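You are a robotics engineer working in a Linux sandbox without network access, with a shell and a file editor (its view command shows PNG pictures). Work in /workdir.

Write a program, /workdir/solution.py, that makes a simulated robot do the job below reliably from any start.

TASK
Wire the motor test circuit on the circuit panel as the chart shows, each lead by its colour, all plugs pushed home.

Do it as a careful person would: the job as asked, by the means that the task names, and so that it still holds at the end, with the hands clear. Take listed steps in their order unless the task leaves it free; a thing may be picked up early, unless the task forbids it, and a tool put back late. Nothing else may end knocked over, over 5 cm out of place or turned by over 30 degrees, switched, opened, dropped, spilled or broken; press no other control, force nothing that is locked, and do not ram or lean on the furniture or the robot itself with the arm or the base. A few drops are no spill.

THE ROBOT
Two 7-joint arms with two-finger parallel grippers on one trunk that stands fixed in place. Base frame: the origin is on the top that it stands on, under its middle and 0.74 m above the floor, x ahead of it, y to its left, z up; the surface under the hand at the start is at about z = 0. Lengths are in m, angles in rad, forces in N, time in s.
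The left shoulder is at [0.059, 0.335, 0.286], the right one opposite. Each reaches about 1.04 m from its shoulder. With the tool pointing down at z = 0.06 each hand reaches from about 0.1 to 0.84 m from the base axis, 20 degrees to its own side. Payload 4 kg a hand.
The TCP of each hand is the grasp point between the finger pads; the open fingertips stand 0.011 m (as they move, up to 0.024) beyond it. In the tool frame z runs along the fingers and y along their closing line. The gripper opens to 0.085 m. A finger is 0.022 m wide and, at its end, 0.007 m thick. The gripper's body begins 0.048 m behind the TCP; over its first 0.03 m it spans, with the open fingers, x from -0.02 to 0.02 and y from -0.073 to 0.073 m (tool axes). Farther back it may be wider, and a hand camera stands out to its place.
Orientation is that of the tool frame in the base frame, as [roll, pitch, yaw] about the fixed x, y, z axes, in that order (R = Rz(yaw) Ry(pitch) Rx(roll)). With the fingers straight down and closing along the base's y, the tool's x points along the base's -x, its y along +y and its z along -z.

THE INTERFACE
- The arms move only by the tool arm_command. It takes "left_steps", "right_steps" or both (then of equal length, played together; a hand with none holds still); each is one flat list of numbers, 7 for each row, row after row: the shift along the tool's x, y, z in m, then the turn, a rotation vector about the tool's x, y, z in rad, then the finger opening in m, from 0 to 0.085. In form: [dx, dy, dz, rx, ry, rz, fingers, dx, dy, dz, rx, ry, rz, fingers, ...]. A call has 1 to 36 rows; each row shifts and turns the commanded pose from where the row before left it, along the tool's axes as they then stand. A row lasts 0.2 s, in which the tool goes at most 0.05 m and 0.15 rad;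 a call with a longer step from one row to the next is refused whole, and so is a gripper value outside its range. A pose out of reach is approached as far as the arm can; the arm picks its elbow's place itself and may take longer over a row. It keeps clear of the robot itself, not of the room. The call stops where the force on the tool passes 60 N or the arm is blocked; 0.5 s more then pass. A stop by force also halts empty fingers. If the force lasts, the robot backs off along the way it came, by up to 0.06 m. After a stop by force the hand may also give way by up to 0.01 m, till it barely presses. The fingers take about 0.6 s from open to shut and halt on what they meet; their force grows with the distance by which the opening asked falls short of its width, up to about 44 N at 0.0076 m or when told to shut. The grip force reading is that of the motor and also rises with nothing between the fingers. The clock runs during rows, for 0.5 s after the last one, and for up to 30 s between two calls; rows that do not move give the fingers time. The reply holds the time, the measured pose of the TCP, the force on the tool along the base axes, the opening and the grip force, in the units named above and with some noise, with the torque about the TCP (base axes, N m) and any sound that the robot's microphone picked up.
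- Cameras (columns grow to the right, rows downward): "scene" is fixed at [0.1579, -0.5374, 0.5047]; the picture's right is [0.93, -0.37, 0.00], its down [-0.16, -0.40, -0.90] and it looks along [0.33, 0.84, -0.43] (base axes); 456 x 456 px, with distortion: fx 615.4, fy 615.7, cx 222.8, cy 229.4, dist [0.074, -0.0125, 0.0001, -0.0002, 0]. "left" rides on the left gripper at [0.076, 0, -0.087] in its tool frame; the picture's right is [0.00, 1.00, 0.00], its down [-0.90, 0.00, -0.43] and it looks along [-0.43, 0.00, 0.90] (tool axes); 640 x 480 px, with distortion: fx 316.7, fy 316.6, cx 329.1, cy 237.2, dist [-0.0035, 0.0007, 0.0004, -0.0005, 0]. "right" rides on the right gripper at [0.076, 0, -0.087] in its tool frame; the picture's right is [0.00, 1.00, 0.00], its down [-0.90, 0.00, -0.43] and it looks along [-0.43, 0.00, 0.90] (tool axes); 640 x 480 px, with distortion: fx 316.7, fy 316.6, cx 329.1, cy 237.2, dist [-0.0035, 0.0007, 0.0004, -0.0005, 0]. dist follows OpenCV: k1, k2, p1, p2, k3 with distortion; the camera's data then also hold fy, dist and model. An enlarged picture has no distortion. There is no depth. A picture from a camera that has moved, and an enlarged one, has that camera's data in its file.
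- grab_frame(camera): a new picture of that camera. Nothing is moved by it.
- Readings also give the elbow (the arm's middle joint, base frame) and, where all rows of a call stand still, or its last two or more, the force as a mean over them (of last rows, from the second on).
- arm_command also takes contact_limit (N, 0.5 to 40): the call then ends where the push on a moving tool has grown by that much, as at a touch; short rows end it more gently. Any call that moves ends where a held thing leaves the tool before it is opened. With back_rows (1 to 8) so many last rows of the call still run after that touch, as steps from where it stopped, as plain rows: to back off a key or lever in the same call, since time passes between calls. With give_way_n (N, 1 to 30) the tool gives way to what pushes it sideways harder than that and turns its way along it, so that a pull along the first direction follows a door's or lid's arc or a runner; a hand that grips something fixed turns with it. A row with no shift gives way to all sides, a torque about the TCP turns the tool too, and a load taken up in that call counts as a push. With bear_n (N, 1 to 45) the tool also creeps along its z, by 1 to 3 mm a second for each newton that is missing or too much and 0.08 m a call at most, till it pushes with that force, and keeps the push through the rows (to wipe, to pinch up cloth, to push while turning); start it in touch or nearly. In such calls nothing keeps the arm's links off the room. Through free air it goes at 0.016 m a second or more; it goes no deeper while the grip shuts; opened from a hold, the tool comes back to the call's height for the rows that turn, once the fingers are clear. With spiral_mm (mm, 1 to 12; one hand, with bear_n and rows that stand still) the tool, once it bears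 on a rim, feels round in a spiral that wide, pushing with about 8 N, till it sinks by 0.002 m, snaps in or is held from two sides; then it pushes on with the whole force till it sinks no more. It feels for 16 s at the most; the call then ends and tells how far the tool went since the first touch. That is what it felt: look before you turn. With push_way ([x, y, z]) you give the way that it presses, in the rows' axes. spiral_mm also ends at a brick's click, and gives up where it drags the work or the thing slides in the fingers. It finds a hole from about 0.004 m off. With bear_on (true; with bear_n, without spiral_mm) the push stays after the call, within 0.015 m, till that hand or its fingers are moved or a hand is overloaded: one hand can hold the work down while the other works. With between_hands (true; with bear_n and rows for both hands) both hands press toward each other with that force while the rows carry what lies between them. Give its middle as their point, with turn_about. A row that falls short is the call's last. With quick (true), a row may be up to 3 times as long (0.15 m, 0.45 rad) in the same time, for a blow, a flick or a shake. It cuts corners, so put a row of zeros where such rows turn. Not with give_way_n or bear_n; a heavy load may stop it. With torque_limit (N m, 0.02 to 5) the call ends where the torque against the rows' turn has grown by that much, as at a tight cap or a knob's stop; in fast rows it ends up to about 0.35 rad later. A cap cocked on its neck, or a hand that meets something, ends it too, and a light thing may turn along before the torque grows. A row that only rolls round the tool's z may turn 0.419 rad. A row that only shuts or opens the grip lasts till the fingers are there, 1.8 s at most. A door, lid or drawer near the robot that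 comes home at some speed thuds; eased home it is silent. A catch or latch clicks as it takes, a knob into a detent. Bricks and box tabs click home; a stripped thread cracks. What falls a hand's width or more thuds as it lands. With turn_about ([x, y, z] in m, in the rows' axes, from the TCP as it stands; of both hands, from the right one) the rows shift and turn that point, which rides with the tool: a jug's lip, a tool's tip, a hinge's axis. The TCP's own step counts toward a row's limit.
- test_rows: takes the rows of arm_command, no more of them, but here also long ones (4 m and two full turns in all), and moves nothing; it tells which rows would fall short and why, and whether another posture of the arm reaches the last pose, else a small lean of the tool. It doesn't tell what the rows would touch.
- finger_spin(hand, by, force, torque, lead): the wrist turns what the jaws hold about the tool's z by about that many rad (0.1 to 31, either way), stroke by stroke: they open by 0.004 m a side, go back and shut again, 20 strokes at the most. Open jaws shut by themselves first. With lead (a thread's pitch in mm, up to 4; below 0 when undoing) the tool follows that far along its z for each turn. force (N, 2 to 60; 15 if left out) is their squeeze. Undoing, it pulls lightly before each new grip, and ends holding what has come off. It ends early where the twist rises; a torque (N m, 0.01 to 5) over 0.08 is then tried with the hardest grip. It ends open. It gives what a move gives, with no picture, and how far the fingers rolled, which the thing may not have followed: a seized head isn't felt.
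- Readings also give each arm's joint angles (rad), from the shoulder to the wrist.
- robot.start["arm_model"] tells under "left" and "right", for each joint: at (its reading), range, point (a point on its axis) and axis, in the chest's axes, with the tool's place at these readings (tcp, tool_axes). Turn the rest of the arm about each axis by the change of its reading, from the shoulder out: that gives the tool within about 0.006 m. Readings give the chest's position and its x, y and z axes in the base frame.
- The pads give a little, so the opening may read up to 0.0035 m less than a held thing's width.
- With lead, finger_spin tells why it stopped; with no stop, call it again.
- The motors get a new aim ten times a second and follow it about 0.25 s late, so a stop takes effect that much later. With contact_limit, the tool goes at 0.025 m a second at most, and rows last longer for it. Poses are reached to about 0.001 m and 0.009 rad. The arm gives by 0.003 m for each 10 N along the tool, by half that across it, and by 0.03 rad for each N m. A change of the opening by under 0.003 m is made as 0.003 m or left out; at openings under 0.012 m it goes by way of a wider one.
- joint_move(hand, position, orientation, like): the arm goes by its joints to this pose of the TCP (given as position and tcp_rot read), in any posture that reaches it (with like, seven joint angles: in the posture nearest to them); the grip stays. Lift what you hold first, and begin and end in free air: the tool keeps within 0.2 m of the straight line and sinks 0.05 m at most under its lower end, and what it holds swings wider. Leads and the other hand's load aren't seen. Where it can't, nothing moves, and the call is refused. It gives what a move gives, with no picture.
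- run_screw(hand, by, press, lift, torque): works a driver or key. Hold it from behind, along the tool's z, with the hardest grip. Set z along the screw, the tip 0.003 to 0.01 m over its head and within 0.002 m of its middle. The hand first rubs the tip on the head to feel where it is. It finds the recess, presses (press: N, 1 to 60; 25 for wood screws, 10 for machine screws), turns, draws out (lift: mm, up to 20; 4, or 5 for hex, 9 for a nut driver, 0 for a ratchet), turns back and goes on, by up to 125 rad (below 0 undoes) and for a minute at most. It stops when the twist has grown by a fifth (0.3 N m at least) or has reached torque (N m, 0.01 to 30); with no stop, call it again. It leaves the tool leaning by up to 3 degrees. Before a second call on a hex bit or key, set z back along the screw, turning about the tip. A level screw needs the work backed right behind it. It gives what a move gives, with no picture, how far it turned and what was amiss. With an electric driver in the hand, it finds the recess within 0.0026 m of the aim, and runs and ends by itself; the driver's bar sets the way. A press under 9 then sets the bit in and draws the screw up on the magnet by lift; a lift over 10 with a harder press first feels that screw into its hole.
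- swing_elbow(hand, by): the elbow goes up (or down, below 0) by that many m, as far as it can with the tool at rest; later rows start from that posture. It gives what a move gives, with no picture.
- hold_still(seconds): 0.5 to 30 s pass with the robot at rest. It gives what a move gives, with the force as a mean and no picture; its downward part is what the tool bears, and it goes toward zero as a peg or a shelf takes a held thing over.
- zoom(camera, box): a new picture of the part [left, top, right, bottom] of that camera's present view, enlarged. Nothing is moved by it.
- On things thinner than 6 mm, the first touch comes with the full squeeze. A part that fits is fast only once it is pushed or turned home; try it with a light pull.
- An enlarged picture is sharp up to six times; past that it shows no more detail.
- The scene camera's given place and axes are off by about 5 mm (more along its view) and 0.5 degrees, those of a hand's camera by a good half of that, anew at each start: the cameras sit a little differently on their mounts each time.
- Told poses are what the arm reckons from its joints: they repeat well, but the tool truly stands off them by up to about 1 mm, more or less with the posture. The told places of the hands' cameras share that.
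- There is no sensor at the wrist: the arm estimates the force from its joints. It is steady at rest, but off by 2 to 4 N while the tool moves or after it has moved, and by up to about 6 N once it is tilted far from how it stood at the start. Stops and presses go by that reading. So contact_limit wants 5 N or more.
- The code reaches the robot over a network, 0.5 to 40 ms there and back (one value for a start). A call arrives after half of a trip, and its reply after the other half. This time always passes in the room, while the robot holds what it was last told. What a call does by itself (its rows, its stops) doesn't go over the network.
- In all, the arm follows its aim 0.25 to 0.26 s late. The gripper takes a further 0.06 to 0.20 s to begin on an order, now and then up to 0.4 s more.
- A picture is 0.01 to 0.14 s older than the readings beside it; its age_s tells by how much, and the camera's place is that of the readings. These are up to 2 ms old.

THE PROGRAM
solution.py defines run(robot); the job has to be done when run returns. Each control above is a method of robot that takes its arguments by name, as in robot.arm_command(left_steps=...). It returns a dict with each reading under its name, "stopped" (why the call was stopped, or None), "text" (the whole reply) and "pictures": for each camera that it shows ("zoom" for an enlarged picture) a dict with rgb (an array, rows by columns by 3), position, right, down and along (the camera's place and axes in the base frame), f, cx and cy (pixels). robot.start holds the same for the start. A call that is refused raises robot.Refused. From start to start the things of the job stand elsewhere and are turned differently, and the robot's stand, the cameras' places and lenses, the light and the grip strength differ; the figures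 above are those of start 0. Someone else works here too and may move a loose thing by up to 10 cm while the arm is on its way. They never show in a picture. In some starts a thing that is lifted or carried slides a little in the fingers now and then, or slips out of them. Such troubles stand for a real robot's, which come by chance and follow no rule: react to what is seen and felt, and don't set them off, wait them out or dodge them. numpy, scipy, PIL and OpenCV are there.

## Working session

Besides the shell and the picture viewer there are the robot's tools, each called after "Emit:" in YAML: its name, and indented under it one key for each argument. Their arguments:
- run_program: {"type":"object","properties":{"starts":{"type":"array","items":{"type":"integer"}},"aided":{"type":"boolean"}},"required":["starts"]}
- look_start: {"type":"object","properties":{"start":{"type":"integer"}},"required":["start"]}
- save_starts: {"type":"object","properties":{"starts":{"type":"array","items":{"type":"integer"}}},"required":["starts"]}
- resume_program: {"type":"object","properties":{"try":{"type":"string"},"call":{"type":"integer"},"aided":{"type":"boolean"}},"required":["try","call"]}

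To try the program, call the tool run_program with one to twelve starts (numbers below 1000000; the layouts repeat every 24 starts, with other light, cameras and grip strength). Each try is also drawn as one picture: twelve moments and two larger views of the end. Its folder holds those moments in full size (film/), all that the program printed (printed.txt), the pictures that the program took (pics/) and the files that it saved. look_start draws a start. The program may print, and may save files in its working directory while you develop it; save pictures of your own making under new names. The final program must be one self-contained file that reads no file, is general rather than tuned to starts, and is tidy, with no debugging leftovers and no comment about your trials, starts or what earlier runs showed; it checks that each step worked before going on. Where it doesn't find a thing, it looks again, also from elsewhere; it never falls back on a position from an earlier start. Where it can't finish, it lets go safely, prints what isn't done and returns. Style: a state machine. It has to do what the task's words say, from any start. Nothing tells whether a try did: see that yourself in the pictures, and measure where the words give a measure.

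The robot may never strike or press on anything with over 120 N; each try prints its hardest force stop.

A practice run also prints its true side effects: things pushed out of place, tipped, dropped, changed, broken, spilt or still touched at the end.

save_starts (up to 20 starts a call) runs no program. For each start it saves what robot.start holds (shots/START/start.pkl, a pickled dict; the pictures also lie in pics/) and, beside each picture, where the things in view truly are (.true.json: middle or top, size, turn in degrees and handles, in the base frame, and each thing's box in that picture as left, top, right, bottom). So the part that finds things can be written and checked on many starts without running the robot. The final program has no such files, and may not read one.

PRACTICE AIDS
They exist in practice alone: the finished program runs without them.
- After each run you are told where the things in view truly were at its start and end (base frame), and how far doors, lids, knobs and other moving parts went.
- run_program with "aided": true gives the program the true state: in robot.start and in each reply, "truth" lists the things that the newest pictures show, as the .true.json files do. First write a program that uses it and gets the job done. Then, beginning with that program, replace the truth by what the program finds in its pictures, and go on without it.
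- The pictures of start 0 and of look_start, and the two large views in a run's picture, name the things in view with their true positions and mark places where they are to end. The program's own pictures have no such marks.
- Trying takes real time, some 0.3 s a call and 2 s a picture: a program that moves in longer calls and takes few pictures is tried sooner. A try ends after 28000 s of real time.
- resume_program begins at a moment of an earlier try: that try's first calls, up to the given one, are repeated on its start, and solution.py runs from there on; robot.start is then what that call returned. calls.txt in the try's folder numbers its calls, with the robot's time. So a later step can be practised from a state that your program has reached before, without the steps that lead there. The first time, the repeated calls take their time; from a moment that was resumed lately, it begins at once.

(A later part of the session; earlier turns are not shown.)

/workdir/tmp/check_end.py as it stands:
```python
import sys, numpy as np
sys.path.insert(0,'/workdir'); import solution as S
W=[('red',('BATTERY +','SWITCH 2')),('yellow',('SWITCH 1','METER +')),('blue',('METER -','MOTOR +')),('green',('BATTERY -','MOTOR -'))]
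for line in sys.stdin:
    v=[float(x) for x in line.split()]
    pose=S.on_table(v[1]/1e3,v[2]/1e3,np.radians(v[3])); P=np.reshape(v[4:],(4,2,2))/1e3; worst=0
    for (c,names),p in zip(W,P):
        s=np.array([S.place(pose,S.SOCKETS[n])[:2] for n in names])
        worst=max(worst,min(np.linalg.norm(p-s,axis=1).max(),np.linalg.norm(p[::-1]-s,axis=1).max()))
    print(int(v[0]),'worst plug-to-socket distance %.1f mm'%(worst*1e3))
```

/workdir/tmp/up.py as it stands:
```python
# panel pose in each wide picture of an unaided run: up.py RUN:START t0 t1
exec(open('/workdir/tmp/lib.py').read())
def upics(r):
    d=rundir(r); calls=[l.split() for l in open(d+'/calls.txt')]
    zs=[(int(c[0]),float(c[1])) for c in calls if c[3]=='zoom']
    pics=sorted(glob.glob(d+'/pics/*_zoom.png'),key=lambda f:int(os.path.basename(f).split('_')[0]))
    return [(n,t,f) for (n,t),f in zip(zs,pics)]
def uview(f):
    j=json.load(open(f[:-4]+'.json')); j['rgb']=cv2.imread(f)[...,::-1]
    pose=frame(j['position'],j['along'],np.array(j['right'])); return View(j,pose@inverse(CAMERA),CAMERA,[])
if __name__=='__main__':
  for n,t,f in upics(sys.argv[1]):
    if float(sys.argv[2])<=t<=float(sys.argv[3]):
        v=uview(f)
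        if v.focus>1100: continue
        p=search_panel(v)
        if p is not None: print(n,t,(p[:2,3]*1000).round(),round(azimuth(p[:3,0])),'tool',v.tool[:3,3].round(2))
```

Emit:
run_program:
  starts: [480,481,482,483,484,485,486,487,488,489,490,491]
  aided: false

```text
start 480: the program ran to its end; ended at 665 s after 395 calls; force stops 0; side effects: none; picture: runs/061_start480/film.png
truly, at the start (base frame, m): red patch lead middle [0.373, 0.61, 0.002]; red plug middle [0.269, 0.573, 0.006], turned -62.0 degrees; red plug middle [0.285, 0.543, 0.006], turned -62.0 degrees; yellow patch lead middle [0.402, 0.413, 0.002]; yellow plug middle [0.31, 0.442, 0.006], turned -122.0 degrees; yellow plug middle [0.291, 0.414, 0.006], turned -122.0 degrees; blue patch lead middle [0.555, 0.382, 0.002]; blue plug middle [0.446, 0.398, 0.006], turned -90.0 degrees; blue plug middle [0.446, 0.364, 0.006], turned -90.0 degrees; green patch lead middle [0.561, 0.294, 0.002]; green plug middle [0.458, 0.329, 0.006], turned -103.0 degrees; green plug middle [0.45, 0.296, 0.006], turned -103.0 degrees; wiring chart middle [0.597, 0.049, 0.133], turned -92.0 degrees; circuit panel middle [0.293, 0.138, 0.028], turned -86.0 degrees
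truly, at the end (base frame, m): red patch lead middle [0.327, 0.165, 0.075]; red plug middle [0.325, 0.124, 0.05], turned -62.0 degrees; red plug middle [0.317, 0.243, 0.05], turned -75.0 degrees; yellow patch lead middle [0.277, 0.194, 0.086]; yellow plug middle [0.231, 0.151, 0.05], turned 164.0 degrees; yellow plug middle [0.323, 0.157, 0.05], turned -131.0 degrees; blue patch lead middle [0.178, 0.104, 0.087]; blue plug middle [0.237, 0.065, 0.05], turned -160.0 degrees; blue plug middle [0.233, 0.117, 0.05], turned 18.0 degrees; green patch lead middle [0.304, 0.111, 0.114]; green plug middle [0.239, 0.031, 0.05], turned -87.0 degrees; green plug middle [0.319, 0.209, 0.05], turned -133.0 degrees; circuit panel middle [0.293, 0.138, 0.028], turned -86.0 degrees; wiring chart middle [0.597, 0.049, 0.133], turned -92.0 degrees; teal t-shirt middle [0.332, -0.457, 0.044], its own corners (two of the hem, then the upper outer ends) [[0.324, -0.363, 0.004], [0.352, -0.468, 0.002], [0.204, -0.376, 0.012], [0.392, -0.388, 0.001]], the middle of its top edge [0.3, -0.568, 0.004], 12% lying open
chart: red BATTERY + to SWITCH 2; yellow SWITCH 1 to METER +; green BATTERY - to MOTOR -; blue METER - to MOTOR +
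blue plug is in METER -
blue plug is in MOTOR +
yellow plug is in SWITCH 1
yellow plug is in METER +
red plug is in BATTERY +
red plug is in SWITCH 2
green plug is in BATTERY -
green plug is in MOTOR -
done: all plugs are home

start 481: the program ran to its end; ended at 1202 s after 671 calls; force stops 0; side effects: none; picture: runs/061_start481/film.png
truly, at the start (base frame, m): red patch lead middle [0.351, 0.553, 0.002]; red plug middle [0.243, 0.531, 0.006], turned -70.0 degrees; red plug middle [0.254, 0.499, 0.006], turned -70.0 degrees; yellow patch lead middle [0.379, 0.636, 0.002]; yellow plug middle [0.27, 0.618, 0.006], turned -72.0 degrees; yellow plug middle [0.28, 0.586, 0.006], turned -72.0 degrees; blue patch lead middle [0.555, 0.51, 0.002]; blue plug middle [0.445, 0.505, 0.006], turned -79.0 degrees; blue plug middle [0.452, 0.472, 0.006], turned -79.0 degrees; green patch lead middle [0.34, 0.399, 0.002]; green plug middle [0.23, 0.388, 0.006], turned -76.0 degrees; green plug middle [0.238, 0.355, 0.006], turned -76.0 degrees; wiring chart middle [0.555, 0.129, 0.133], turned -88.0 degrees; circuit panel middle [0.258, 0.176, 0.028], turned -87.0 degrees
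truly, at the end (base frame, m): red patch lead middle [0.296, 0.2, 0.065]; red plug middle [0.29, 0.161, 0.05], turned -63.0 degrees; red plug middle [0.282, 0.281, 0.05], turned -48.0 degrees; yellow patch lead middle [0.233, 0.207, 0.064]; yellow plug middle [0.196, 0.189, 0.05], turned 104.0 degrees; yellow plug middle [0.288, 0.195, 0.05], turned -46.0 degrees; blue patch lead middle [0.203, 0.175, 0.066]; blue plug middle [0.201, 0.103, 0.05], turned -83.0 degrees; blue plug middle [0.198, 0.155, 0.05], turned 47.0 degrees; green patch lead middle [0.243, 0.144, 0.071]; green plug middle [0.285, 0.247, 0.05], turned -24.0 degrees; green plug middle [0.204, 0.069, 0.05], turned 103.0 degrees; teal t-shirt middle [0.282, -0.407, 0.044], its own corners (two of the hem, then the upper outer ends) [[0.274, -0.313, 0.004], [0.302, -0.417, 0.002], [0.154, -0.326, 0.012], [0.342, -0.338, 0.001]], the middle of its top edge [0.25, -0.518, 0.004], 12% lying open; circuit panel middle [0.258, 0.176, 0.028], turned -86.0 degrees; calculator middle [0.57, -0.33, 0.01], turned -82.0 degrees; wiring chart middle [0.555, 0.129, 0.133], turned -88.0 degrees
chart: red BATTERY + to SWITCH 2; yellow SWITCH 1 to METER +; green BATTERY - to MOTOR -; blue METER - to MOTOR +
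blue plug is in METER -
blue plug is in MOTOR +
yellow plug is in SWITCH 1
yellow plug is in METER +
red plug is in BATTERY +
red plug is in SWITCH 2
green plug is in BATTERY -
approach: the green plug is not where it was seen
approach: the green plug is not where it was seen
unplug: the plug in BATTERY - cannot be reached
approach: the green plug is not where it was seen
approach: the green plug is not where it was seen
green plug is in BATTERY -
pick: the left hand does not hold the green plug
shove: the fingers did not shut on the green plug alone
green plug is in MOTOR -
done: all plugs are home

start 482: the program ran to its end; ended at 656 s after 399 calls; force stops 0; side effects: none; picture: runs/061_start482/film.png
truly, at the start (base frame, m): red patch lead middle [0.414, 0.503, 0.002]; red plug middle [0.312, 0.507, 0.006], turned -78.0 degrees; red plug middle [0.302, 0.472, 0.006], turned -78.0 degrees; yellow patch lead middle [0.509, 0.5, 0.004]; yellow plug middle [0.408, 0.535, 0.006], turned -99.0 degrees; yellow plug middle [0.397, 0.508, 0.006], turned -99.0 degrees; blue patch lead middle [0.401, 0.423, 0.002]; blue plug middle [0.291, 0.425, 0.006], turned -84.0 degrees; blue plug middle [0.294, 0.392, 0.006], turned -84.0 degrees; green patch lead middle [0.527, 0.351, 0.002]; green plug middle [0.426, 0.396, 0.006], turned -105.0 degrees; green plug middle [0.417, 0.363, 0.006], turned -105.0 degrees; wiring chart middle [0.598, 0.074, 0.133], turned -93.0 degrees; circuit panel middle [0.318, 0.178, 0.028], turned -90.0 degrees
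truly, at the end (base frame, m): red patch lead middle [0.379, 0.227, 0.086]; red plug middle [0.349, 0.161, 0.05], turned -168.0 degrees; red plug middle [0.348, 0.281, 0.05], turned -73.0 degrees; yellow patch lead middle [0.312, 0.256, 0.072]; yellow plug middle [0.257, 0.195, 0.05], turned -90.0 degrees; yellow plug middle [0.349, 0.195, 0.05], turned -51.0 degrees; blue patch lead middle [0.198, 0.145, 0.09]; blue plug middle [0.257, 0.109, 0.05], turned -42.0 degrees; blue plug middle [0.257, 0.161, 0.05], turned -33.0 degrees; green patch lead middle [0.325, 0.149, 0.109]; green plug middle [0.348, 0.247, 0.05], turned -78.0 degrees; green plug middle [0.257, 0.075, 0.05], turned 48.0 degrees; circuit panel middle [0.318, 0.178, 0.028], turned -90.0 degrees; teal t-shirt middle [0.332, -0.457, 0.044], its own corners (two of the hem, then the upper outer ends) [[0.324, -0.363, 0.004], [0.352, -0.468, 0.002], [0.204, -0.376, 0.012], [0.392, -0.388, 0.001]], the middle of its top edge [0.3, -0.568, 0.004], 12% lying open; wiring chart middle [0.598, 0.074, 0.133], turned -93.0 degrees; calculator middle [0.62, -0.38, 0.01], turned -82.0 degrees
chart: red BATTERY + to SWITCH 2; yellow SWITCH 1 to METER +; green BATTERY - to MOTOR -; blue METER - to MOTOR +
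blue plug is in METER -
blue plug is in MOTOR +
yellow plug is in SWITCH 1
yellow plug is in METER +
red plug is in BATTERY +
red plug is in SWITCH 2
green plug is in BATTERY -
green plug is in MOTOR -
done: all plugs are home

start 483: the program ran to its end; ended at 881 s after 552 calls; force stops 0; side effects: none; picture: runs/061_start483/film.png
truly, at the start (base frame, m): red patch lead middle [0.449, 0.609, 0.002]; red plug middle [0.342, 0.639, 0.006], turned -97.0 degrees; red plug middle [0.338, 0.606, 0.006], turned -97.0 degrees; yellow patch lead middle [0.377, 0.489, 0.002]; yellow plug middle [0.276, 0.534, 0.006], turned -105.0 degrees; yellow plug middle [0.268, 0.502, 0.006], turned -105.0 degrees; blue patch lead middle [0.409, 0.405, 0.002]; blue plug middle [0.307, 0.441, 0.006], turned -107.0 degrees; blue plug middle [0.297, 0.408, 0.006], turned -107.0 degrees; green patch lead middle [0.546, 0.402, 0.002]; green plug middle [0.443, 0.361, 0.006], turned -60.0 degrees; green plug middle [0.46, 0.332, 0.006], turned -60.0 degrees; circuit panel middle [0.327, 0.144, 0.028], turned -100.0 degrees; wiring chart middle [0.608, 0.099, 0.133], turned -92.0 degrees
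truly, at the end (base frame, m): red patch lead middle [0.416, 0.171, 0.107]; red plug middle [0.354, 0.12, 0.05], turned -162.0 degrees; red plug middle [0.375, 0.238, 0.05], turned -83.0 degrees; yellow patch lead middle [0.349, 0.188, 0.07]; yellow plug middle [0.269, 0.17, 0.05], turned 23.0 degrees; yellow plug middle [0.36, 0.154, 0.05], turned -53.0 degrees; blue patch lead middle [0.277, 0.116, 0.063]; blue plug middle [0.254, 0.085, 0.05], turned 128.0 degrees; blue plug middle [0.263, 0.136, 0.05], turned 37.0 degrees; green patch lead middle [0.319, 0.147, 0.086]; green plug middle [0.248, 0.052, 0.05], turned 167.0 degrees; green plug middle [0.369, 0.205, 0.05], turned -104.0 degrees; circuit panel middle [0.327, 0.143, 0.028], turned -100.0 degrees; teal t-shirt middle [0.332, -0.457, 0.044], its own corners (two of the hem, then the upper outer ends) [[0.324, -0.363, 0.004], [0.352, -0.468, 0.002], [0.204, -0.376, 0.012], [0.392, -0.388, 0.001]], the middle of its top edge [0.3, -0.568, 0.004], 12% lying open; wiring chart middle [0.608, 0.099, 0.133], turned -92.0 degrees
chart: red BATTERY + to SWITCH 2; yellow SWITCH 1 to METER +; green BATTERY - to MOTOR -; blue METER - to MOTOR +
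blue plug is in METER -
blue plug is in MOTOR +
yellow plug is in SWITCH 1
yellow plug is in METER +
red plug is in BATTERY +
red plug is in SWITCH 2
green plug is in BATTERY -
green plug is in MOTOR -
done: all plugs are home

start 484: the program ran to its end; ended at 782 s after 444 calls; force stops 0; side effects: none; picture: runs/061_start484/film.png
truly, at the start (base frame, m): red patch lead middle [0.414, 0.403, 0.002]; red plug middle [0.31, 0.363, 0.006], turned -57.0 degrees; red plug middle [0.328, 0.334, 0.006], turned -57.0 degrees; yellow patch lead middle [0.528, 0.278, 0.002]; yellow plug middle [0.418, 0.267, 0.006], turned -75.0 degrees; yellow plug middle [0.427, 0.234, 0.006], turned -75.0 degrees; blue patch lead middle [0.362, 0.137, 0.002]; blue plug middle [0.256, 0.148, 0.006], turned -96.0 degrees; blue plug middle [0.252, 0.114, 0.006], turned -96.0 degrees; green patch lead middle [0.537, 0.064, 0.002]; green plug middle [0.445, 0.127, 0.006], turned -116.0 degrees; green plug middle [0.431, 0.096, 0.006], turned -116.0 degrees; circuit panel middle [0.274, -0.094, 0.028], turned -101.0 degrees; wiring chart middle [0.542, -0.226, 0.133], turned -94.0 degrees
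truly, at the end (base frame, m): red patch lead middle [0.32, -0.091, 0.069]; red plug middle [0.302, -0.116, 0.05], turned -27.0 degrees; red plug middle [0.324, 0.002, 0.05], turned -100.0 degrees; yellow patch lead middle [0.27, -0.125, 0.066]; yellow plug middle [0.218, -0.065, 0.05], turned 126.0 degrees; yellow plug middle [0.308, -0.083, 0.05], turned -116.0 degrees; blue patch lead middle [0.21, -0.081, 0.069]; blue plug middle [0.202, -0.15, 0.05], turned -76.0 degrees; blue plug middle [0.211, -0.099, 0.05], turned 74.0 degrees; green patch lead middle [0.282, -0.137, 0.096]; green plug middle [0.195, -0.183, 0.05], turned 81.0 degrees; green plug middle [0.318, -0.032, 0.05], turned -92.0 degrees; circuit panel middle [0.274, -0.094, 0.028], turned -101.0 degrees; teal t-shirt middle [0.282, -0.707, 0.044], its own corners (two of the hem, then the upper outer ends) [[0.274, -0.613, 0.004], [0.301, -0.717, 0.002], [0.153, -0.626, 0.012], [0.342, -0.638, 0.001]], the middle of its top edge [0.25, -0.818, 0.004], 12% lying open; wiring chart middle [0.542, -0.226, 0.133], turned -94.0 degrees; calculator middle [0.57, -0.63, 0.01], turned -82.0 degrees
chart: red BATTERY + to SWITCH 2; yellow SWITCH 1 to METER +; green BATTERY - to MOTOR -; blue METER - to MOTOR +
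blue plug is in METER -
blue plug is in MOTOR +
yellow plug is in SWITCH 1
yellow plug is in METER +
red plug is in BATTERY +
red plug is in SWITCH 2
green plug is in BATTERY -
green plug is in MOTOR -
done: all plugs are home

start 485: the program ran to its end; ended at 673 s after 404 calls; force stops 0; side effects: none; picture: runs/061_start485/film.png
truly, at the start (base frame, m): red patch lead middle [0.347, 0.249, 0.002]; red plug middle [0.262, 0.319, 0.006], turned -118.0 degrees; red plug middle [0.244, 0.291, 0.006], turned -121.0 degrees; yellow patch lead middle [0.321, 0.143, 0.002]; yellow plug middle [0.212, 0.157, 0.006], turned -88.0 degrees; yellow plug middle [0.212, 0.123, 0.006], turned -88.0 degrees; blue patch lead middle [0.381, 0.28, 0.004]; blue plug middle [0.282, 0.234, 0.006], turned -58.0 degrees; blue plug middle [0.301, 0.202, 0.006], turned -53.0 degrees; green patch lead middle [0.56, 0.101, 0.002]; green plug middle [0.449, 0.106, 0.006], turned -84.0 degrees; green plug middle [0.453, 0.072, 0.006], turned -84.0 degrees; circuit panel middle [0.25, -0.1, 0.028], turned -116.0 degrees; wiring chart middle [0.541, -0.268, 0.133], turned -92.0 degrees
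truly, at the end (base frame, m): red patch lead middle [0.343, -0.095, 0.116]; red plug middle [0.27, -0.128, 0.05], turned 178.0 degrees; red plug middle [0.322, -0.02, 0.05], turned -100.0 degrees; yellow patch lead middle [0.261, -0.04, 0.067]; yellow plug middle [0.202, -0.058, 0.05], turned 23.0 degrees; yellow plug middle [0.285, -0.098, 0.05], turned -105.0 degrees; blue patch lead middle [0.195, -0.077, 0.068]; blue plug middle [0.165, -0.135, 0.05], turned -74.0 degrees; blue plug middle [0.187, -0.089, 0.05], turned 50.0 degrees; green patch lead middle [0.25, -0.128, 0.087]; green plug middle [0.15, -0.166, 0.05], turned 15.0 degrees; green plug middle [0.307, -0.051, 0.05], turned -103.0 degrees; circuit panel middle [0.25, -0.1, 0.028], turned -116.0 degrees; teal t-shirt middle [0.282, -0.707, 0.044], its own corners (two of the hem, then the upper outer ends) [[0.274, -0.613, 0.004], [0.301, -0.717, 0.002], [0.153, -0.626, 0.012], [0.342, -0.638, 0.001]], the middle of its top edge [0.25, -0.818, 0.004], 12% lying open; wiring chart middle [0.541, -0.268, 0.133], turned -92.0 degrees
chart: red BATTERY + to SWITCH 2; yellow SWITCH 1 to METER +; green BATTERY - to MOTOR -; blue METER - to MOTOR +
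blue plug is in METER -
blue plug is in MOTOR +
yellow plug is in SWITCH 1
yellow plug is in METER +
red plug is in BATTERY +
red plug is in SWITCH 2
green plug is in BATTERY -
green plug is in MOTOR -
done: all plugs are home

start 486: the program ran to its end; ended at 792 s after 482 calls; force stops 0; side effects: none; picture: runs/061_start486/film.png
truly, at the start (base frame, m): red patch lead middle [0.323, 0.594, 0.002]; red plug middle [0.212, 0.592, 0.006], turned -80.0 degrees; red plug middle [0.218, 0.558, 0.006], turned -80.0 degrees; yellow patch lead middle [0.509, 0.604, 0.002]; yellow plug middle [0.401, 0.578, 0.006], turned -67.0 degrees; yellow plug middle [0.414, 0.547, 0.006], turned -68.0 degrees; blue patch lead middle [0.327, 0.447, 0.002]; blue plug middle [0.232, 0.504, 0.006], turned -113.0 degrees; blue plug middle [0.219, 0.473, 0.006], turned -113.0 degrees; green patch lead middle [0.532, 0.362, 0.002]; green plug middle [0.429, 0.402, 0.006], turned -103.0 degrees; green plug middle [0.421, 0.369, 0.006], turned -103.0 degrees; wiring chart middle [0.544, 0.105, 0.133], turned -91.0 degrees; circuit panel middle [0.267, 0.162, 0.028], turned -115.0 degrees; calculator middle [0.57, -0.33, 0.01], turned -82.0 degrees
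truly, at the end (base frame, m): red patch lead middle [0.364, 0.168, 0.101]; red plug middle [0.289, 0.133, 0.05], turned -119.0 degrees; red plug middle [0.34, 0.242, 0.05], turned -97.0 degrees; yellow patch lead middle [0.296, 0.234, 0.07]; yellow plug middle [0.22, 0.203, 0.05], turned -68.0 degrees; yellow plug middle [0.303, 0.164, 0.05], turned -65.0 degrees; blue patch lead middle [0.224, 0.108, 0.072]; blue plug middle [0.183, 0.125, 0.05], turned 56.0 degrees; blue plug middle [0.205, 0.172, 0.05], turned -41.0 degrees; green patch lead middle [0.267, 0.126, 0.111]; green plug middle [0.169, 0.094, 0.05], turned -89.0 degrees; green plug middle [0.325, 0.211, 0.05], turned -163.0 degrees; circuit panel middle [0.268, 0.161, 0.028], turned -115.0 degrees; teal t-shirt middle [0.283, -0.407, 0.044], its own corners (two of the hem, then the upper outer ends) [[0.274, -0.313, 0.004], [0.302, -0.417, 0.002], [0.154, -0.326, 0.012], [0.342, -0.338, 0.001]], the middle of its top edge [0.25, -0.517, 0.004], 12% lying open; wiring chart middle [0.544, 0.105, 0.133], turned -91.0 degrees
chart: red BATTERY + to SWITCH 2; yellow SWITCH 1 to METER +; green BATTERY - to MOTOR -; blue METER - to MOTOR +
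blue plug is in METER -
blue plug is in MOTOR +
yellow plug is in SWITCH 1
yellow plug is in METER +
red plug is in BATTERY +
red plug is in SWITCH 2
green plug is in BATTERY -
green plug is in MOTOR -
red plug is in BATTERY +
done: all plugs are home

start 487: the program ran to its end; ended at 742 s after 459 calls; force stops 0; side effects: none; picture: runs/061_start487/film.png
truly, at the start (base frame, m): red patch lead middle [0.362, 0.492, 0.005]; red plug middle [0.252, 0.489, 0.006], turned -79.0 degrees; red plug middle [0.259, 0.456, 0.006], turned -79.0 degrees; yellow patch lead middle [0.5, 0.539, 0.002]; yellow plug middle [0.391, 0.523, 0.006], turned -72.0 degrees; yellow plug middle [0.401, 0.49, 0.006], turned -72.0 degrees; blue patch lead middle [0.609, 0.419, 0.002]; blue plug middle [0.501, 0.442, 0.006], turned -93.0 degrees; blue plug middle [0.499, 0.408, 0.006], turned -93.0 degrees; green patch lead middle [0.36, 0.382, 0.002]; green plug middle [0.249, 0.389, 0.006], turned -85.0 degrees; green plug middle [0.252, 0.355, 0.006], turned -85.0 degrees; wiring chart middle [0.59, 0.02, 0.133], turned -83.0 degrees; circuit panel middle [0.311, 0.161, 0.028], turned -78.0 degrees
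truly, at the end (base frame, m): red patch lead middle [0.34, 0.198, 0.072]; red plug middle [0.32, 0.268, 0.05], turned 120.0 degrees; red plug middle [0.345, 0.151, 0.05], turned 96.0 degrees; yellow patch lead middle [0.299, 0.228, 0.073]; yellow plug middle [0.248, 0.165, 0.05], turned 128.0 degrees; yellow plug middle [0.338, 0.184, 0.05], turned -39.0 degrees; blue patch lead middle [0.278, 0.09, 0.068]; blue plug middle [0.266, 0.081, 0.05], turned 73.0 degrees; blue plug middle [0.255, 0.132, 0.05], turned 54.0 degrees; green patch lead middle [0.274, 0.173, 0.087]; green plug middle [0.273, 0.048, 0.05], turned 140.0 degrees; green plug middle [0.327, 0.235, 0.05], turned -71.0 degrees; circuit panel middle [0.311, 0.161, 0.028], turned -78.0 degrees
chart: red BATTERY + to SWITCH 2; yellow SWITCH 1 to METER +; green BATTERY - to MOTOR -; blue METER - to MOTOR +
blue plug is in METER -
blue plug is in MOTOR +
yellow plug is in SWITCH 1
yellow plug is in METER +
red plug is in BATTERY +
red plug is in SWITCH 2
green plug is in BATTERY -
green plug is in MOTOR -
done: all plugs are home

start 488: the program ran to its end; ended at 670 s after 399 calls; force stops 0; side effects: none; picture: runs/061_start488/film.png
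truly, at the start (base frame, m): red patch lead middle [0.514, 0.585, 0.002]; red plug middle [0.412, 0.626, 0.006], turned -103.0 degrees; red plug middle [0.404, 0.593, 0.006], turned -103.0 degrees; yellow patch lead middle [0.439, 0.468, 0.004]; yellow plug middle [0.356, 0.544, 0.006], turned -124.0 degrees; yellow plug middle [0.341, 0.515, 0.006], turned -126.0 degrees; blue patch lead middle [0.448, 0.509, 0.003]; blue plug middle [0.353, 0.458, 0.006], turned -50.0 degrees; blue plug middle [0.369, 0.429, 0.006], turned -53.0 degrees; green patch lead middle [0.365, 0.343, 0.002]; green plug middle [0.273, 0.406, 0.006], turned -116.0 degrees; green plug middle [0.258, 0.375, 0.006], turned -116.0 degrees; wiring chart middle [0.607, 0.049, 0.133], turned -91.0 degrees; circuit panel middle [0.298, 0.164, 0.028], turned -100.0 degrees
truly, at the end (base frame, m): red patch lead middle [0.387, 0.195, 0.114]; red plug middle [0.326, 0.142, 0.05], turned -161.0 degrees; red plug middle [0.346, 0.261, 0.05], turned -83.0 degrees; yellow patch lead middle [0.313, 0.24, 0.07]; yellow plug middle [0.241, 0.191, 0.05], turned -56.0 degrees; yellow plug middle [0.331, 0.176, 0.05], turned -50.0 degrees; blue patch lead middle [0.189, 0.155, 0.064]; blue plug middle [0.226, 0.107, 0.05], turned -98.0 degrees; blue plug middle [0.235, 0.158, 0.05], turned 65.0 degrees; green patch lead middle [0.304, 0.125, 0.075]; green plug middle [0.22, 0.073, 0.05], turned 9.0 degrees; green plug middle [0.34, 0.227, 0.05], turned -84.0 degrees; circuit panel middle [0.298, 0.164, 0.028], turned -100.0 degrees; wiring chart middle [0.607, 0.049, 0.133], turned -91.0 degrees
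chart: red BATTERY + to SWITCH 2; yellow SWITCH 1 to METER +; green BATTERY - to MOTOR -; blue METER - to MOTOR +
blue plug is in METER -
blue plug is in MOTOR +
yellow plug is in SWITCH 1
yellow plug is in METER +
red plug is in BATTERY +
red plug is in SWITCH 2
green plug is in BATTERY -
green plug is in MOTOR -
done: all plugs are home

start 489: the program ran to its end; ended at 5309 s after 2065 calls; force stops 0; side effects: none; picture: runs/061_start489/film.png
truly, at the start (base frame, m): red patch lead middle [0.387, 0.564, 0.007]; red plug middle [0.304, 0.635, 0.006], turned -121.0 degrees; red plug middle [0.286, 0.606, 0.006], turned -121.0 degrees; yellow patch lead middle [0.517, 0.645, 0.002]; yellow plug middle [0.408, 0.625, 0.006], turned -71.0 degrees; yellow plug middle [0.419, 0.593, 0.006], turned -71.0 degrees; blue patch lead middle [0.551, 0.529, 0.002]; blue plug middle [0.441, 0.545, 0.006], turned -90.0 degrees; blue plug middle [0.442, 0.511, 0.006], turned -90.0 degrees; green patch lead middle [0.388, 0.445, 0.002]; green plug middle [0.288, 0.492, 0.006], turned -106.0 degrees; green plug middle [0.278, 0.459, 0.006], turned -106.0 degrees; wiring chart middle [0.595, 0.142, 0.133], turned -86.0 degrees; circuit panel middle [0.287, 0.231, 0.028], turned -79.0 degrees
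truly, at the end (base frame, m): red patch lead middle [0.398, 0.579, 0.033]; red plug middle [0.376, 0.553, 0.017], turned 100.0 degrees; red plug middle [0.378, 0.633, 0.007], turned -2.0 degrees; yellow patch lead middle [0.4, 0.555, 0.058]; yellow plug middle [0.368, 0.654, 0.01], turned -3.0 degrees; yellow plug middle [0.456, 0.437, 0.05], turned -97.0 degrees; blue patch lead middle [0.389, 0.527, 0.062]; blue plug middle [0.379, 0.498, 0.05], turned -10.0 degrees; blue plug middle [0.334, 0.471, 0.05], turned 51.0 degrees; green patch lead middle [0.409, 0.607, 0.033]; green plug middle [0.361, 0.708, 0.006], turned 22.0 degrees; green plug middle [0.359, 0.616, 0.006], turned -11.0 degrees; circuit panel middle [0.425, 0.455, 0.028], turned -149.0 degrees; wiring chart middle [0.595, 0.142, 0.133], turned -86.0 degrees
chart: red BATTERY + to SWITCH 2; yellow SWITCH 1 to METER +; green BATTERY - to MOTOR -; blue METER - to MOTOR +
blue plug is in METER -
blue plug is in MOTOR +
yellow plug is in SWITCH 1
yellow plug is in METER +
red plug is in BATTERY +
lay_down: the hand met something on its way down
approach: the red plug is not where it was seen
shove: two plugs lie together, with no room to part them
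shove: the fingers did not shut on the green plug alone
approach: the red plug is not where it was seen
approach: the red plug is not where it was seen
approach: the red plug is not where it was seen
lay_down: the hand met something on its way down
lay_down: the hand met something on its way down
approach: no grip was found for the plug
lay_down: the hand met something on its way down
approach: the red plug is not where it was seen
approach: the red plug is not where it was seen
approach: the red plug is not where it was seen
approach: no grip was found for the plug
approach: no grip was found for the plug
approach: no grip was found for the plug
approach: no grip was found for the plug
approach: no grip was found for the plug
approach: no grip was found for the plug
approach: no grip was found for the plug
not done: red plug in BATTERY +, red plug in SWITCH 2, yellow plug in METER +, green plug in BATTERY -, green plug in MOTOR -, putting the panel back in its place

start 490: the program ran to its end; ended at 981 s after 556 calls; force stops 0; side effects: none; picture: runs/061_start490/film.png
truly, at the start (base frame, m): red patch lead middle [0.308, 0.304, 0.002]; red plug middle [0.207, 0.26, 0.006], turned -58.0 degrees; red plug middle [0.225, 0.231, 0.006], turned -58.0 degrees; yellow patch lead middle [0.532, 0.288, 0.002]; yellow plug middle [0.426, 0.258, 0.006], turned -66.0 degrees; yellow plug middle [0.44, 0.227, 0.006], turned -66.0 degrees; blue patch lead middle [0.399, 0.187, 0.002]; blue plug middle [0.307, 0.247, 0.006], turned -115.0 degrees; blue plug middle [0.293, 0.216, 0.006], turned -115.0 degrees; green patch lead middle [0.492, 0.083, 0.002]; green plug middle [0.396, 0.138, 0.006], turned -111.0 degrees; green plug middle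 [0.384, 0.106, 0.006], turned -111.0 degrees; wiring chart middle [0.549, -0.173, 0.133], turned -90.0 degrees; circuit panel middle [0.238, -0.117, 0.028], turned -91.0 degrees
truly, at the end (base frame, m): red patch lead middle [0.248, -0.045, 0.079]; red plug middle [0.269, -0.134, 0.05], turned -72.0 degrees; red plug middle [0.27, -0.014, 0.05], turned -85.0 degrees; yellow patch lead middle [0.251, -0.057, 0.075]; yellow plug middle [0.177, -0.099, 0.05], turned 119.0 degrees; yellow plug middle [0.269, -0.1, 0.05], turned -99.0 degrees; blue patch lead middle [0.13, -0.179, 0.057]; blue plug middle [0.176, -0.185, 0.05], turned 40.0 degrees; blue plug middle [0.177, -0.133, 0.05], turned 71.0 degrees; green patch lead middle [0.227, -0.111, 0.101]; green plug middle [0.176, -0.219, 0.05], turned -134.0 degrees; green plug middle [0.269, -0.048, 0.05], turned -79.0 degrees; circuit panel middle [0.238, -0.117, 0.028], turned -91.0 degrees; wiring chart middle [0.549, -0.173, 0.133], turned -90.0 degrees
chart: red BATTERY + to SWITCH 2; yellow SWITCH 1 to METER +; green BATTERY - to MOTOR -; blue METER - to MOTOR +
blue plug is in METER -
blue plug is in MOTOR +
yellow plug is in SWITCH 1
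yellow plug is in METER +
red plug is in BATTERY +
red plug is in SWITCH 2
green plug is in BATTERY -
green plug is in MOTOR -
red plug is in BATTERY +
done: all plugs are home

start 491: the program ran to its end; ended at 1108 s after 590 calls; force stops 0; side effects: none; picture: runs/061_start491/film.png
truly, at the start (base frame, m): red patch lead middle [0.346, 0.35, 0.002]; red plug middle [0.237, 0.331, 0.006], turned -72.0 degrees; red plug middle [0.247, 0.299, 0.006], turned -72.0 degrees; yellow patch lead middle [0.467, 0.297, 0.002]; yellow plug middle [0.358, 0.276, 0.006], turned -70.0 degrees; yellow plug middle [0.369, 0.244, 0.006], turned -70.0 degrees; blue patch lead middle [0.357, 0.207, 0.002]; blue plug middle [0.248, 0.195, 0.006], turned -75.0 degrees; blue plug middle [0.256, 0.162, 0.006], turned -75.0 degrees; green patch lead middle [0.438, 0.13, 0.002]; green plug middle [0.328, 0.141, 0.006], turned -87.0 degrees; green plug middle [0.33, 0.107, 0.006], turned -87.0 degrees; circuit panel middle [0.225, -0.079, 0.028], turned -103.0 degrees; wiring chart middle [0.542, -0.206, 0.133], turned -91.0 degrees
truly, at the end (base frame, m): red patch lead middle [0.261, -0.06, 0.068]; red plug middle [0.252, -0.103, 0.05], turned 38.0 degrees; red plug middle [0.278, 0.014, 0.05], turned -96.0 degrees; yellow patch lead middle [0.216, -0.104, 0.069]; yellow plug middle [0.169, -0.049, 0.05], turned -132.0 degrees; yellow plug middle [0.259, -0.069, 0.05], turned -39.0 degrees; blue patch lead middle [0.108, -0.076, 0.067]; blue plug middle [0.162, -0.082, 0.05], turned 124.0 degrees; blue plug middle [0.15, -0.133, 0.05], turned 143.0 degrees; green patch lead middle [0.18, -0.095, 0.099]; green plug middle [0.143, -0.166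, 0.05], turned 42.0 degrees; green plug middle [0.271, -0.019, 0.05], turned -33.0 degrees; teal t-shirt middle [0.282, -0.707, 0.044], its own corners (two of the hem, then the upper outer ends) [[0.274, -0.613, 0.004], [0.301, -0.717, 0.002], [0.153, -0.626, 0.012], [0.342, -0.638, 0.001]], the middle of its top edge [0.25, -0.818, 0.004], 12% lying open; circuit panel middle [0.225, -0.079, 0.028], turned -103.0 degrees; calculator middle [0.57, -0.63, 0.01], turned -82.0 degrees
chart: red BATTERY + to SWITCH 2; yellow SWITCH 1 to METER +; green BATTERY - to MOTOR -; blue METER - to MOTOR +
blue plug is in METER -
blue plug is in MOTOR +
insert: the yellow plug did not go into SWITCH 1
yellow plug is in SWITCH 1
yellow plug is in METER +
red plug is in BATTERY +
red plug is in SWITCH 2
green plug is in BATTERY -
green plug is in MOTOR -
done: all plugs are home
```

```bash
cd /workdir; export OMP_NUM_THREADS=1 OPENBLAS_NUM_THREADS=1; cp solution.py tmp/final_v16.py; rm -rf tmp/src_v16; cp -r src tmp/src_v16; python tmp/check_end.py <<'EOF'
480 293 138 -86 325 124 317 243 231 151 323 157 237 65 233 117 239 31 319 209
481 258 176 -86 290 161 282 281 196 189 288 195 201 103 198 155 285 247 204 69
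482 318 178 -90 349 161 348 281 257 195 349 195 257 109 257 161 348 247 257 75
483 327 143 -100 354 120 375 238 269 170 360 154 254 85 263 136 248 52 369 205
484 274 -94 -101 302 -116 324 2 218 -65 308 -83 202 -150 211 -99 195 -183 318 -32
485 250 -100 -116 270 -128 322 -20 202 -58 285 -98 165 -135 187 -89 150 -166 307 -51
486 268 161 -115 289 133 340 242 220 203 303 164 183 125 205 172 169 94 325 211
487 311 161 -78 320 268 345 151 248 165 338 184 266 81 255 132 273 48 327 235
488 298 164 -100 326 142 346 261 241 191 331 176 226 107 235 158 220 73 340 227
490 238 -117 -91 269 -134 270 -14 177 -99 269 -100 176 -185 177 -133 176 -219 269 -48
491 225 -79 -103 252 -103 278 14 169 -49 259 -69 162 -82 150 -133 143 -166 271 -19
EOF
timeout 400 python tmp/up.py 061:489 380 1700 | awk '{print $1,$2,$3,$4,$5,$6}' | paste - - - ; cat tmp/us.py
```

```text
480 worst plug-to-socket distance 0.8 mm
481 worst plug-to-socket distance 1.0 mm
482 worst plug-to-socket distance 1.0 mm
483 worst plug-to-socket distance 1.3 mm
484 worst plug-to-socket distance 1.1 mm
485 worst plug-to-socket distance 1.4 mm
486 worst plug-to-socket distance 1.0 mm
487 worst plug-to-socket distance 0.6 mm
488 worst plug-to-socket distance 1.0 mm
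490 worst plug-to-socket distance 1.3 mm
491 worst plug-to-socket distance 0.8 mm
238 406.8 [286. 231.] -78 tool	239 406.9 [286. 231.] -79 tool	243 413.3 [283. 231.] -79 tool
244 413.4 [283. 231.] -79 tool	245 413.5 [283. 231.] -79 tool	264 454.6 [413. 444.] -144 tool
265 455.3 [413. 444.] -144 tool	266 455.3 [409. 445.] -144 tool	282 498.3 [416. 446.] -144 tool
283 498.4 [414. 448.] -144 tool	298 538.2 [416. 446.] -143 tool	299 538.3 [414. 448.] -144 tool
315 580.8 [416. 446.] -143 tool	316 581.0 [414. 448.] -144 tool	331 622.8 [416. 446.] -143 tool
332 622.9 [416. 446.] -143 tool	347 665.7 [416. 446.] -143 tool	348 665.8 [414. 448.] -144 tool
366 724.7 [416. 446.] -143 tool	367 724.8 [414. 448.] -144 tool	385 787.8 [416. 446.] -143 tool
386 787.9 [414. 448.] -144 tool	401 829.1 [416. 446.] -143 tool	402 829.2 [414. 448.] -144 tool
417 872.1 [416. 446.] -143 tool	418 872.2 [414. 448.] -144 tool	422 876.9 [416. 446.] -144 tool
423 877.0 [416. 446.] -143 tool	424 877.0 [409. 445.] -144 tool	438 918.5 [416. 446.] -143 tool
439 918.6 [416. 446.] -143 tool	443 923.3 [416. 446.] -144 tool	444 923.5 [416. 446.] -144 tool
445 923.5 [409. 445.] -144 tool	448 928.1 [416. 446.] -144 tool	453 933.3 [416. 446.] -143 tool
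461 941.3 [411. 443.] -144 tool	462 941.5 [416. 446.] -144 tool	463 941.5 [411. 443.] -143 tool
475 968.5 [416. 446.] -144 tool	476 968.6 [414. 448.] -144 tool	481 975.7 [416. 446.] -144 tool
482 975.9 [416. 446.] -144 tool	483 975.9 [409. 445.] -144 tool	486 981.1 [416. 446.] -144 tool
491 986.3 [416. 446.] -143 tool	497 993.8 [416. 446.] -144 tool	498 993.8 [411. 443.] -144 tool
516 1047.1 [409. 445.] -143 tool	517 1047.2 [414. 448.] -144 tool	532 1083.8 [416. 446.] -144 tool
533 1083.8 [416. 446.] -144 tool	549 1126.3 [416. 446.] -144 tool	550 1126.4 [414. 448.] -145 tool
565 1166.3 [416. 446.] -143 tool	566 1166.4 [414. 448.] -144 tool	582 1207.6 [416. 446.] -143 tool
583 1207.7 [416. 446.] -144 tool	599 1247.6 [416. 446.] -144 tool	600 1247.7 [416. 446.] -144 tool
604 1252.7 [416. 446.] -144 tool	605 1252.8 [416. 446.] -143 tool	606 1252.8 [409. 445.] -144 tool
609 1257.5 [416. 446.] -144 tool	614 1262.8 [416. 446.] -143 tool	631 1305.0 [416. 446.] -144 tool
632 1305.1 [416. 446.] -143 tool	636 1309.9 [416. 446.] -143 tool	637 1310.0 [416. 446.] -143 tool
638 1310.1 [409. 445.] -144 tool	641 1314.8 [416. 446.] -144 tool	646 1320.1 [414. 448.] -144 tool
651 1326.8 [411. 443.] -144 tool	652 1326.9 [416. 446.] -144 tool	653 1327.0 [411. 443.] -143 tool
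657 1342.4 [416. 446.] -144 tool	662 1349.5 [414. 448.] -143 tool	678 1398.8 [416. 446.] -144 tool
679 1398.9 [414. 448.] -144 tool	694 1458.3 [416. 446.] -143 tool	695 1458.4 [416. 446.] -143 tool
710 1516.6 [416. 446.] -143 tool	711 1516.7 [414. 448.] -144 tool	726 1575.3 [416. 446.] -143 tool
727 1575.5 [414. 448.] -144 tool	743 1637.8 [416. 446.] -143 tool	744 1637.8 [414. 448.] -144 tool
759 1694.0 [416. 446.] -144 tool	760 1694.1 [416. 446.] -144 tool	
# sheet of an unaided run's pictures: us.py cols scale RUN:START t0 t1
import sys,glob,os,json,cv2,numpy as np
cols,scale,r,t0,t1=int(sys.argv[1]),float(sys.argv[2]),sys.argv[3],float(sys.argv[4]),float(sys.argv[5])
d=glob.glob('/workdir/runs/%s_start%s'%tuple(r.split(':')))[0]
calls=[l.split() for l in open(d+'/calls.txt')]
zs=[(int(c[0]),float(c[1])) for c in calls if c[3]=='zoom']
pics=sorted(glob.glob(d+'/pics/*_zoom.png'),key=lambda f:int(os.path.basename(f).split('_')[0]))
ims=[]
for (n,t),f in zip(zs,pics):
    if t0<=t<=t1:
        j=json.load(open(f[:-4]+'.json')); im=cv2.resize(cv2.imread(f),(640,480))
        cv2.putText(im,'#%d %.0fs'%(n,t),(4,34),0,1.2,(255,0,255),3); ims.append(cv2.resize(im,None,fx=scale,fy=scale,interpolation=cv2.INTER_AREA))
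        print(n,t,np.round(j['position'],2),round(j['f']))
while len(ims)%cols: ims.append(np.zeros_like(ims[0]))
cv2.imwrite('/workdir/tmp/a.png',np.vstack([np.hstack(ims[i:i+cols]) for i in range(0,len(ims),cols)]))
```

View /workdir/runs/061_start489/film.png

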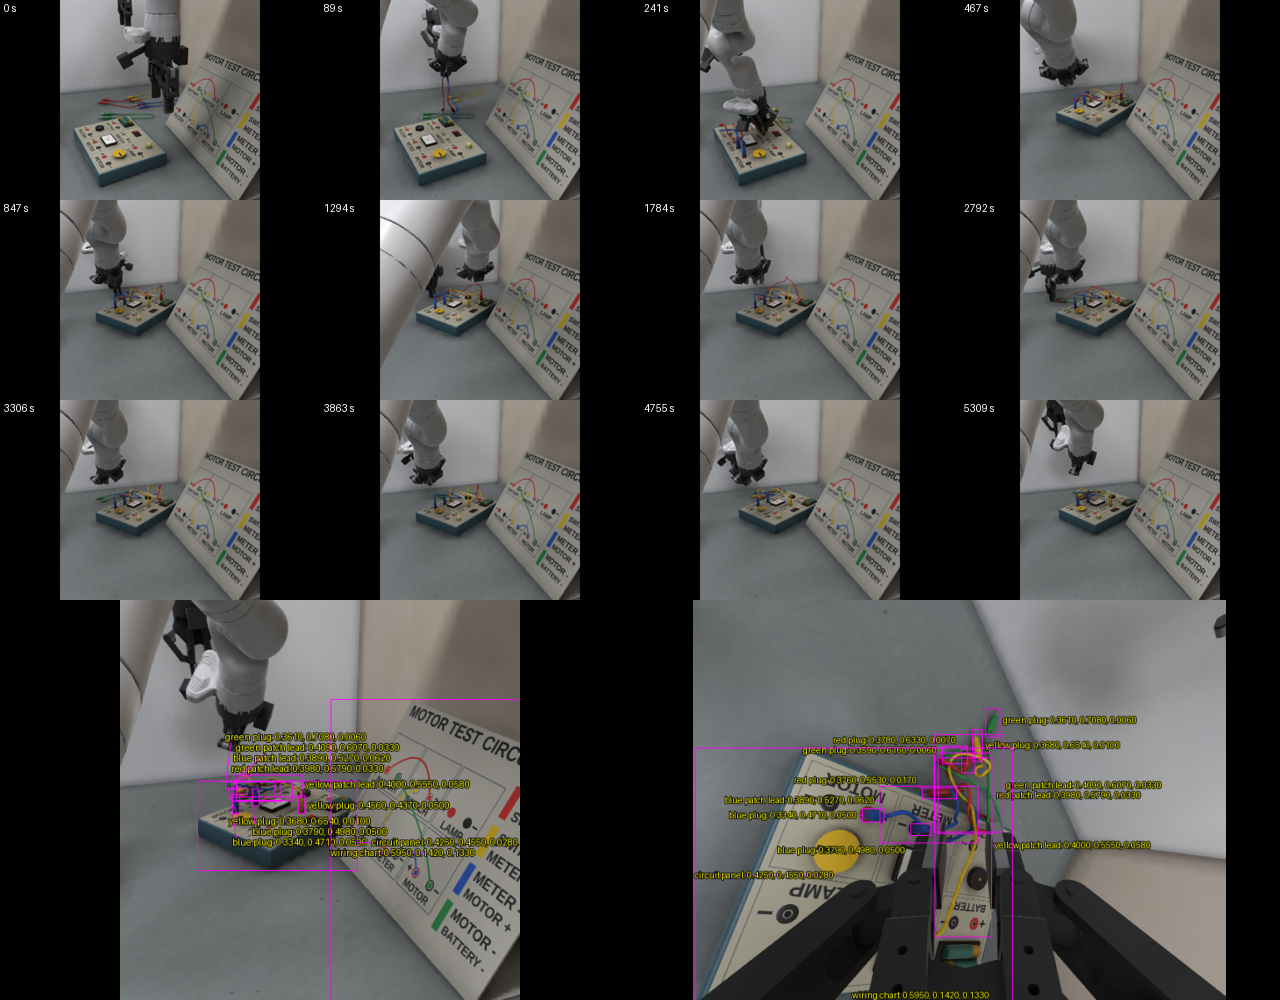

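```bash
cd /workdir; export OMP_NUM_THREADS=1 OPENBLAS_NUM_THREADS=1; python tmp/us.py 4 0.55 061:489 395 456 | tail -14; awk '$2>410 && $2<456' runs/061_start489/calls.txt | paste - - - - -; cmp solution.py runs/061_start491/solution.py && echo "solution.py is the file that ran"; awk 'length>120' solution.py | wc -l; grep -n -i "open(\|pickle\|imwrite\|truth\|debug\|TODO\|trial\|start [0-9]\|np.load\|np.save" solution.py; grep -n "^import\|^from" solution.py; grep -n "print(" solution.py; grep -n "#" solution.py | cut -c1-150; sed -n 1,14p solution.py
```

```text
238 406.8 [0.24 0.52 0.45] 1001
239 406.9 [0.24 0.52 0.45] 485
240 406.9 [0.26 0.26 0.34] 520
243 413.3 [0.3  0.46 0.39] 784
244 413.4 [0.3  0.46 0.39] 482
245 413.5 [0.26 0.13 0.38] 478
248 423.3 [0.27 0.14 0.21] 1445
262 453.4 [0.24 0.52 0.45] 1001
263 454.0 [0.26 0.26 0.34] 696
264 454.6 [0.24 0.52 0.45] 315
265 455.3 [0.24 0.52 0.45] 487
266 455.3 [0.26 0.26 0.34] 520
241 411.5 s arm_command	242 413.3 s arm_command	243 413.3 s zoom	244 413.4 s zoom	245 413.5 s zoom
246 418.0 s arm_command	247 423.3 s arm_command	248 423.3 s zoom	249 426.7 s arm_command	250 428.6 s arm_command
251 430.1 s arm_command	252 432.0 s arm_command	253 434.9 s arm_command	254 435.9 s arm_command	255 441.0 s arm_command
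256 442.1 s arm_command	257 444.0 s arm_command	258 445.5 s arm_command	259 446.4 s arm_command	260 450.0 s arm_command
261 453.4 s arm_command	262 453.4 s zoom	263 454.0 s zoom	264 454.6 s zoom	265 455.3 s zoom
266 455.3 s zoom				
solution.py is the file that ran
0
12:import contextlib
13:import functools
14:import heapq
15:import itertools
16:from dataclasses import dataclass, field
18:import cv2
19:import numpy as np
20:from scipy.optimize import least_squares
21:from scipy.spatial.distance import cdist
22:from scipy.spatial.transform import Rotation
1966:                print(f"{state.__name__}: {trouble}")
2110:                print("chart:", "; ".join(f"{colour} {a} to {b}" for colour, (a, b) in self.wiring.items()))
2565:        print(f"{self.errand.colour} plug is in {self.errand.socket}")
2751:                    print(f"finish: {trouble}")
2758:            print("not done: the chart was not read, and no lead is wired")
2760:            print(f"not done: {', '.join(missing)}" if missing else "done: all plugs are home")
28:# The panel, in its own axes: x to its right, y to its far edge, z up from the table.
37:# Middle and half size of the part that belongs to each pair of sockets.
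41:# The chart is a leaning card with a drawing of the panel; its origin is under its middle.
47:# A sleeve's rim that stands higher than this over its collar is not right down.
55:# ---------------------------------------------------------------- geometry
192:# ---------------------------------------------------------------- the robot's body and the room
219:# How far each of these points has to stay from the table and the panel.
221:# The arm's thickness at the points of its skeleton; the elbow and the wrist stand out.
346:# The parts on the panel as middle, half size and height; three boxes stand for the round motor.
402:# ---------------------------------------------------------------- pictures
404:# Hue, half the range of hue, and saturation of each lead.
506:# ---------------------------------------------------------------- walls, panel and chart
771:# ---------------------------------------------------------------- finding plugs
799:# A plug's outline as (distance behind the front face, radius), and its front rim as cosines.
1190:# ---------------------------------------------------------------- moving
1607:# ---------------------------------------------------------------- grips and plans
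1614:# Places round a socket's middle at which the pin feels for the hole.
1923:# ---------------------------------------------------------------- the job
1972:    # ------------------------------------------------------------ what is known
2004:    # ------------------------------------------------------------ getting to know the room
2115:    # ------------------------------------------------------------ choosing a plug
2253:    # ------------------------------------------------------------ moving a plug
2635:    # ------------------------------------------------------------ plugs that stand in sockets
2671:    # ------------------------------------------------------------ the end
"""Wire the motor test circuit as the chart shows.

A plug lies flat but has to go in upright, so one hand picks it up by the front of
its sleeve, and the other takes it over from behind and pushes it into its socket.

The states of the job (see Job):
    first            survey -> seek_chart -> calibrate -> read
    for each plug    watch -> approach -> pick -> hand_over -> insert -> let_stand
    when needed      shove, lay_down, unplug, and recover after any step that has failed
    last             inspect; press for a plug that is not home, put_back for a panel that has been dragged
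"""
import contextlib
import functools
import heapq
```

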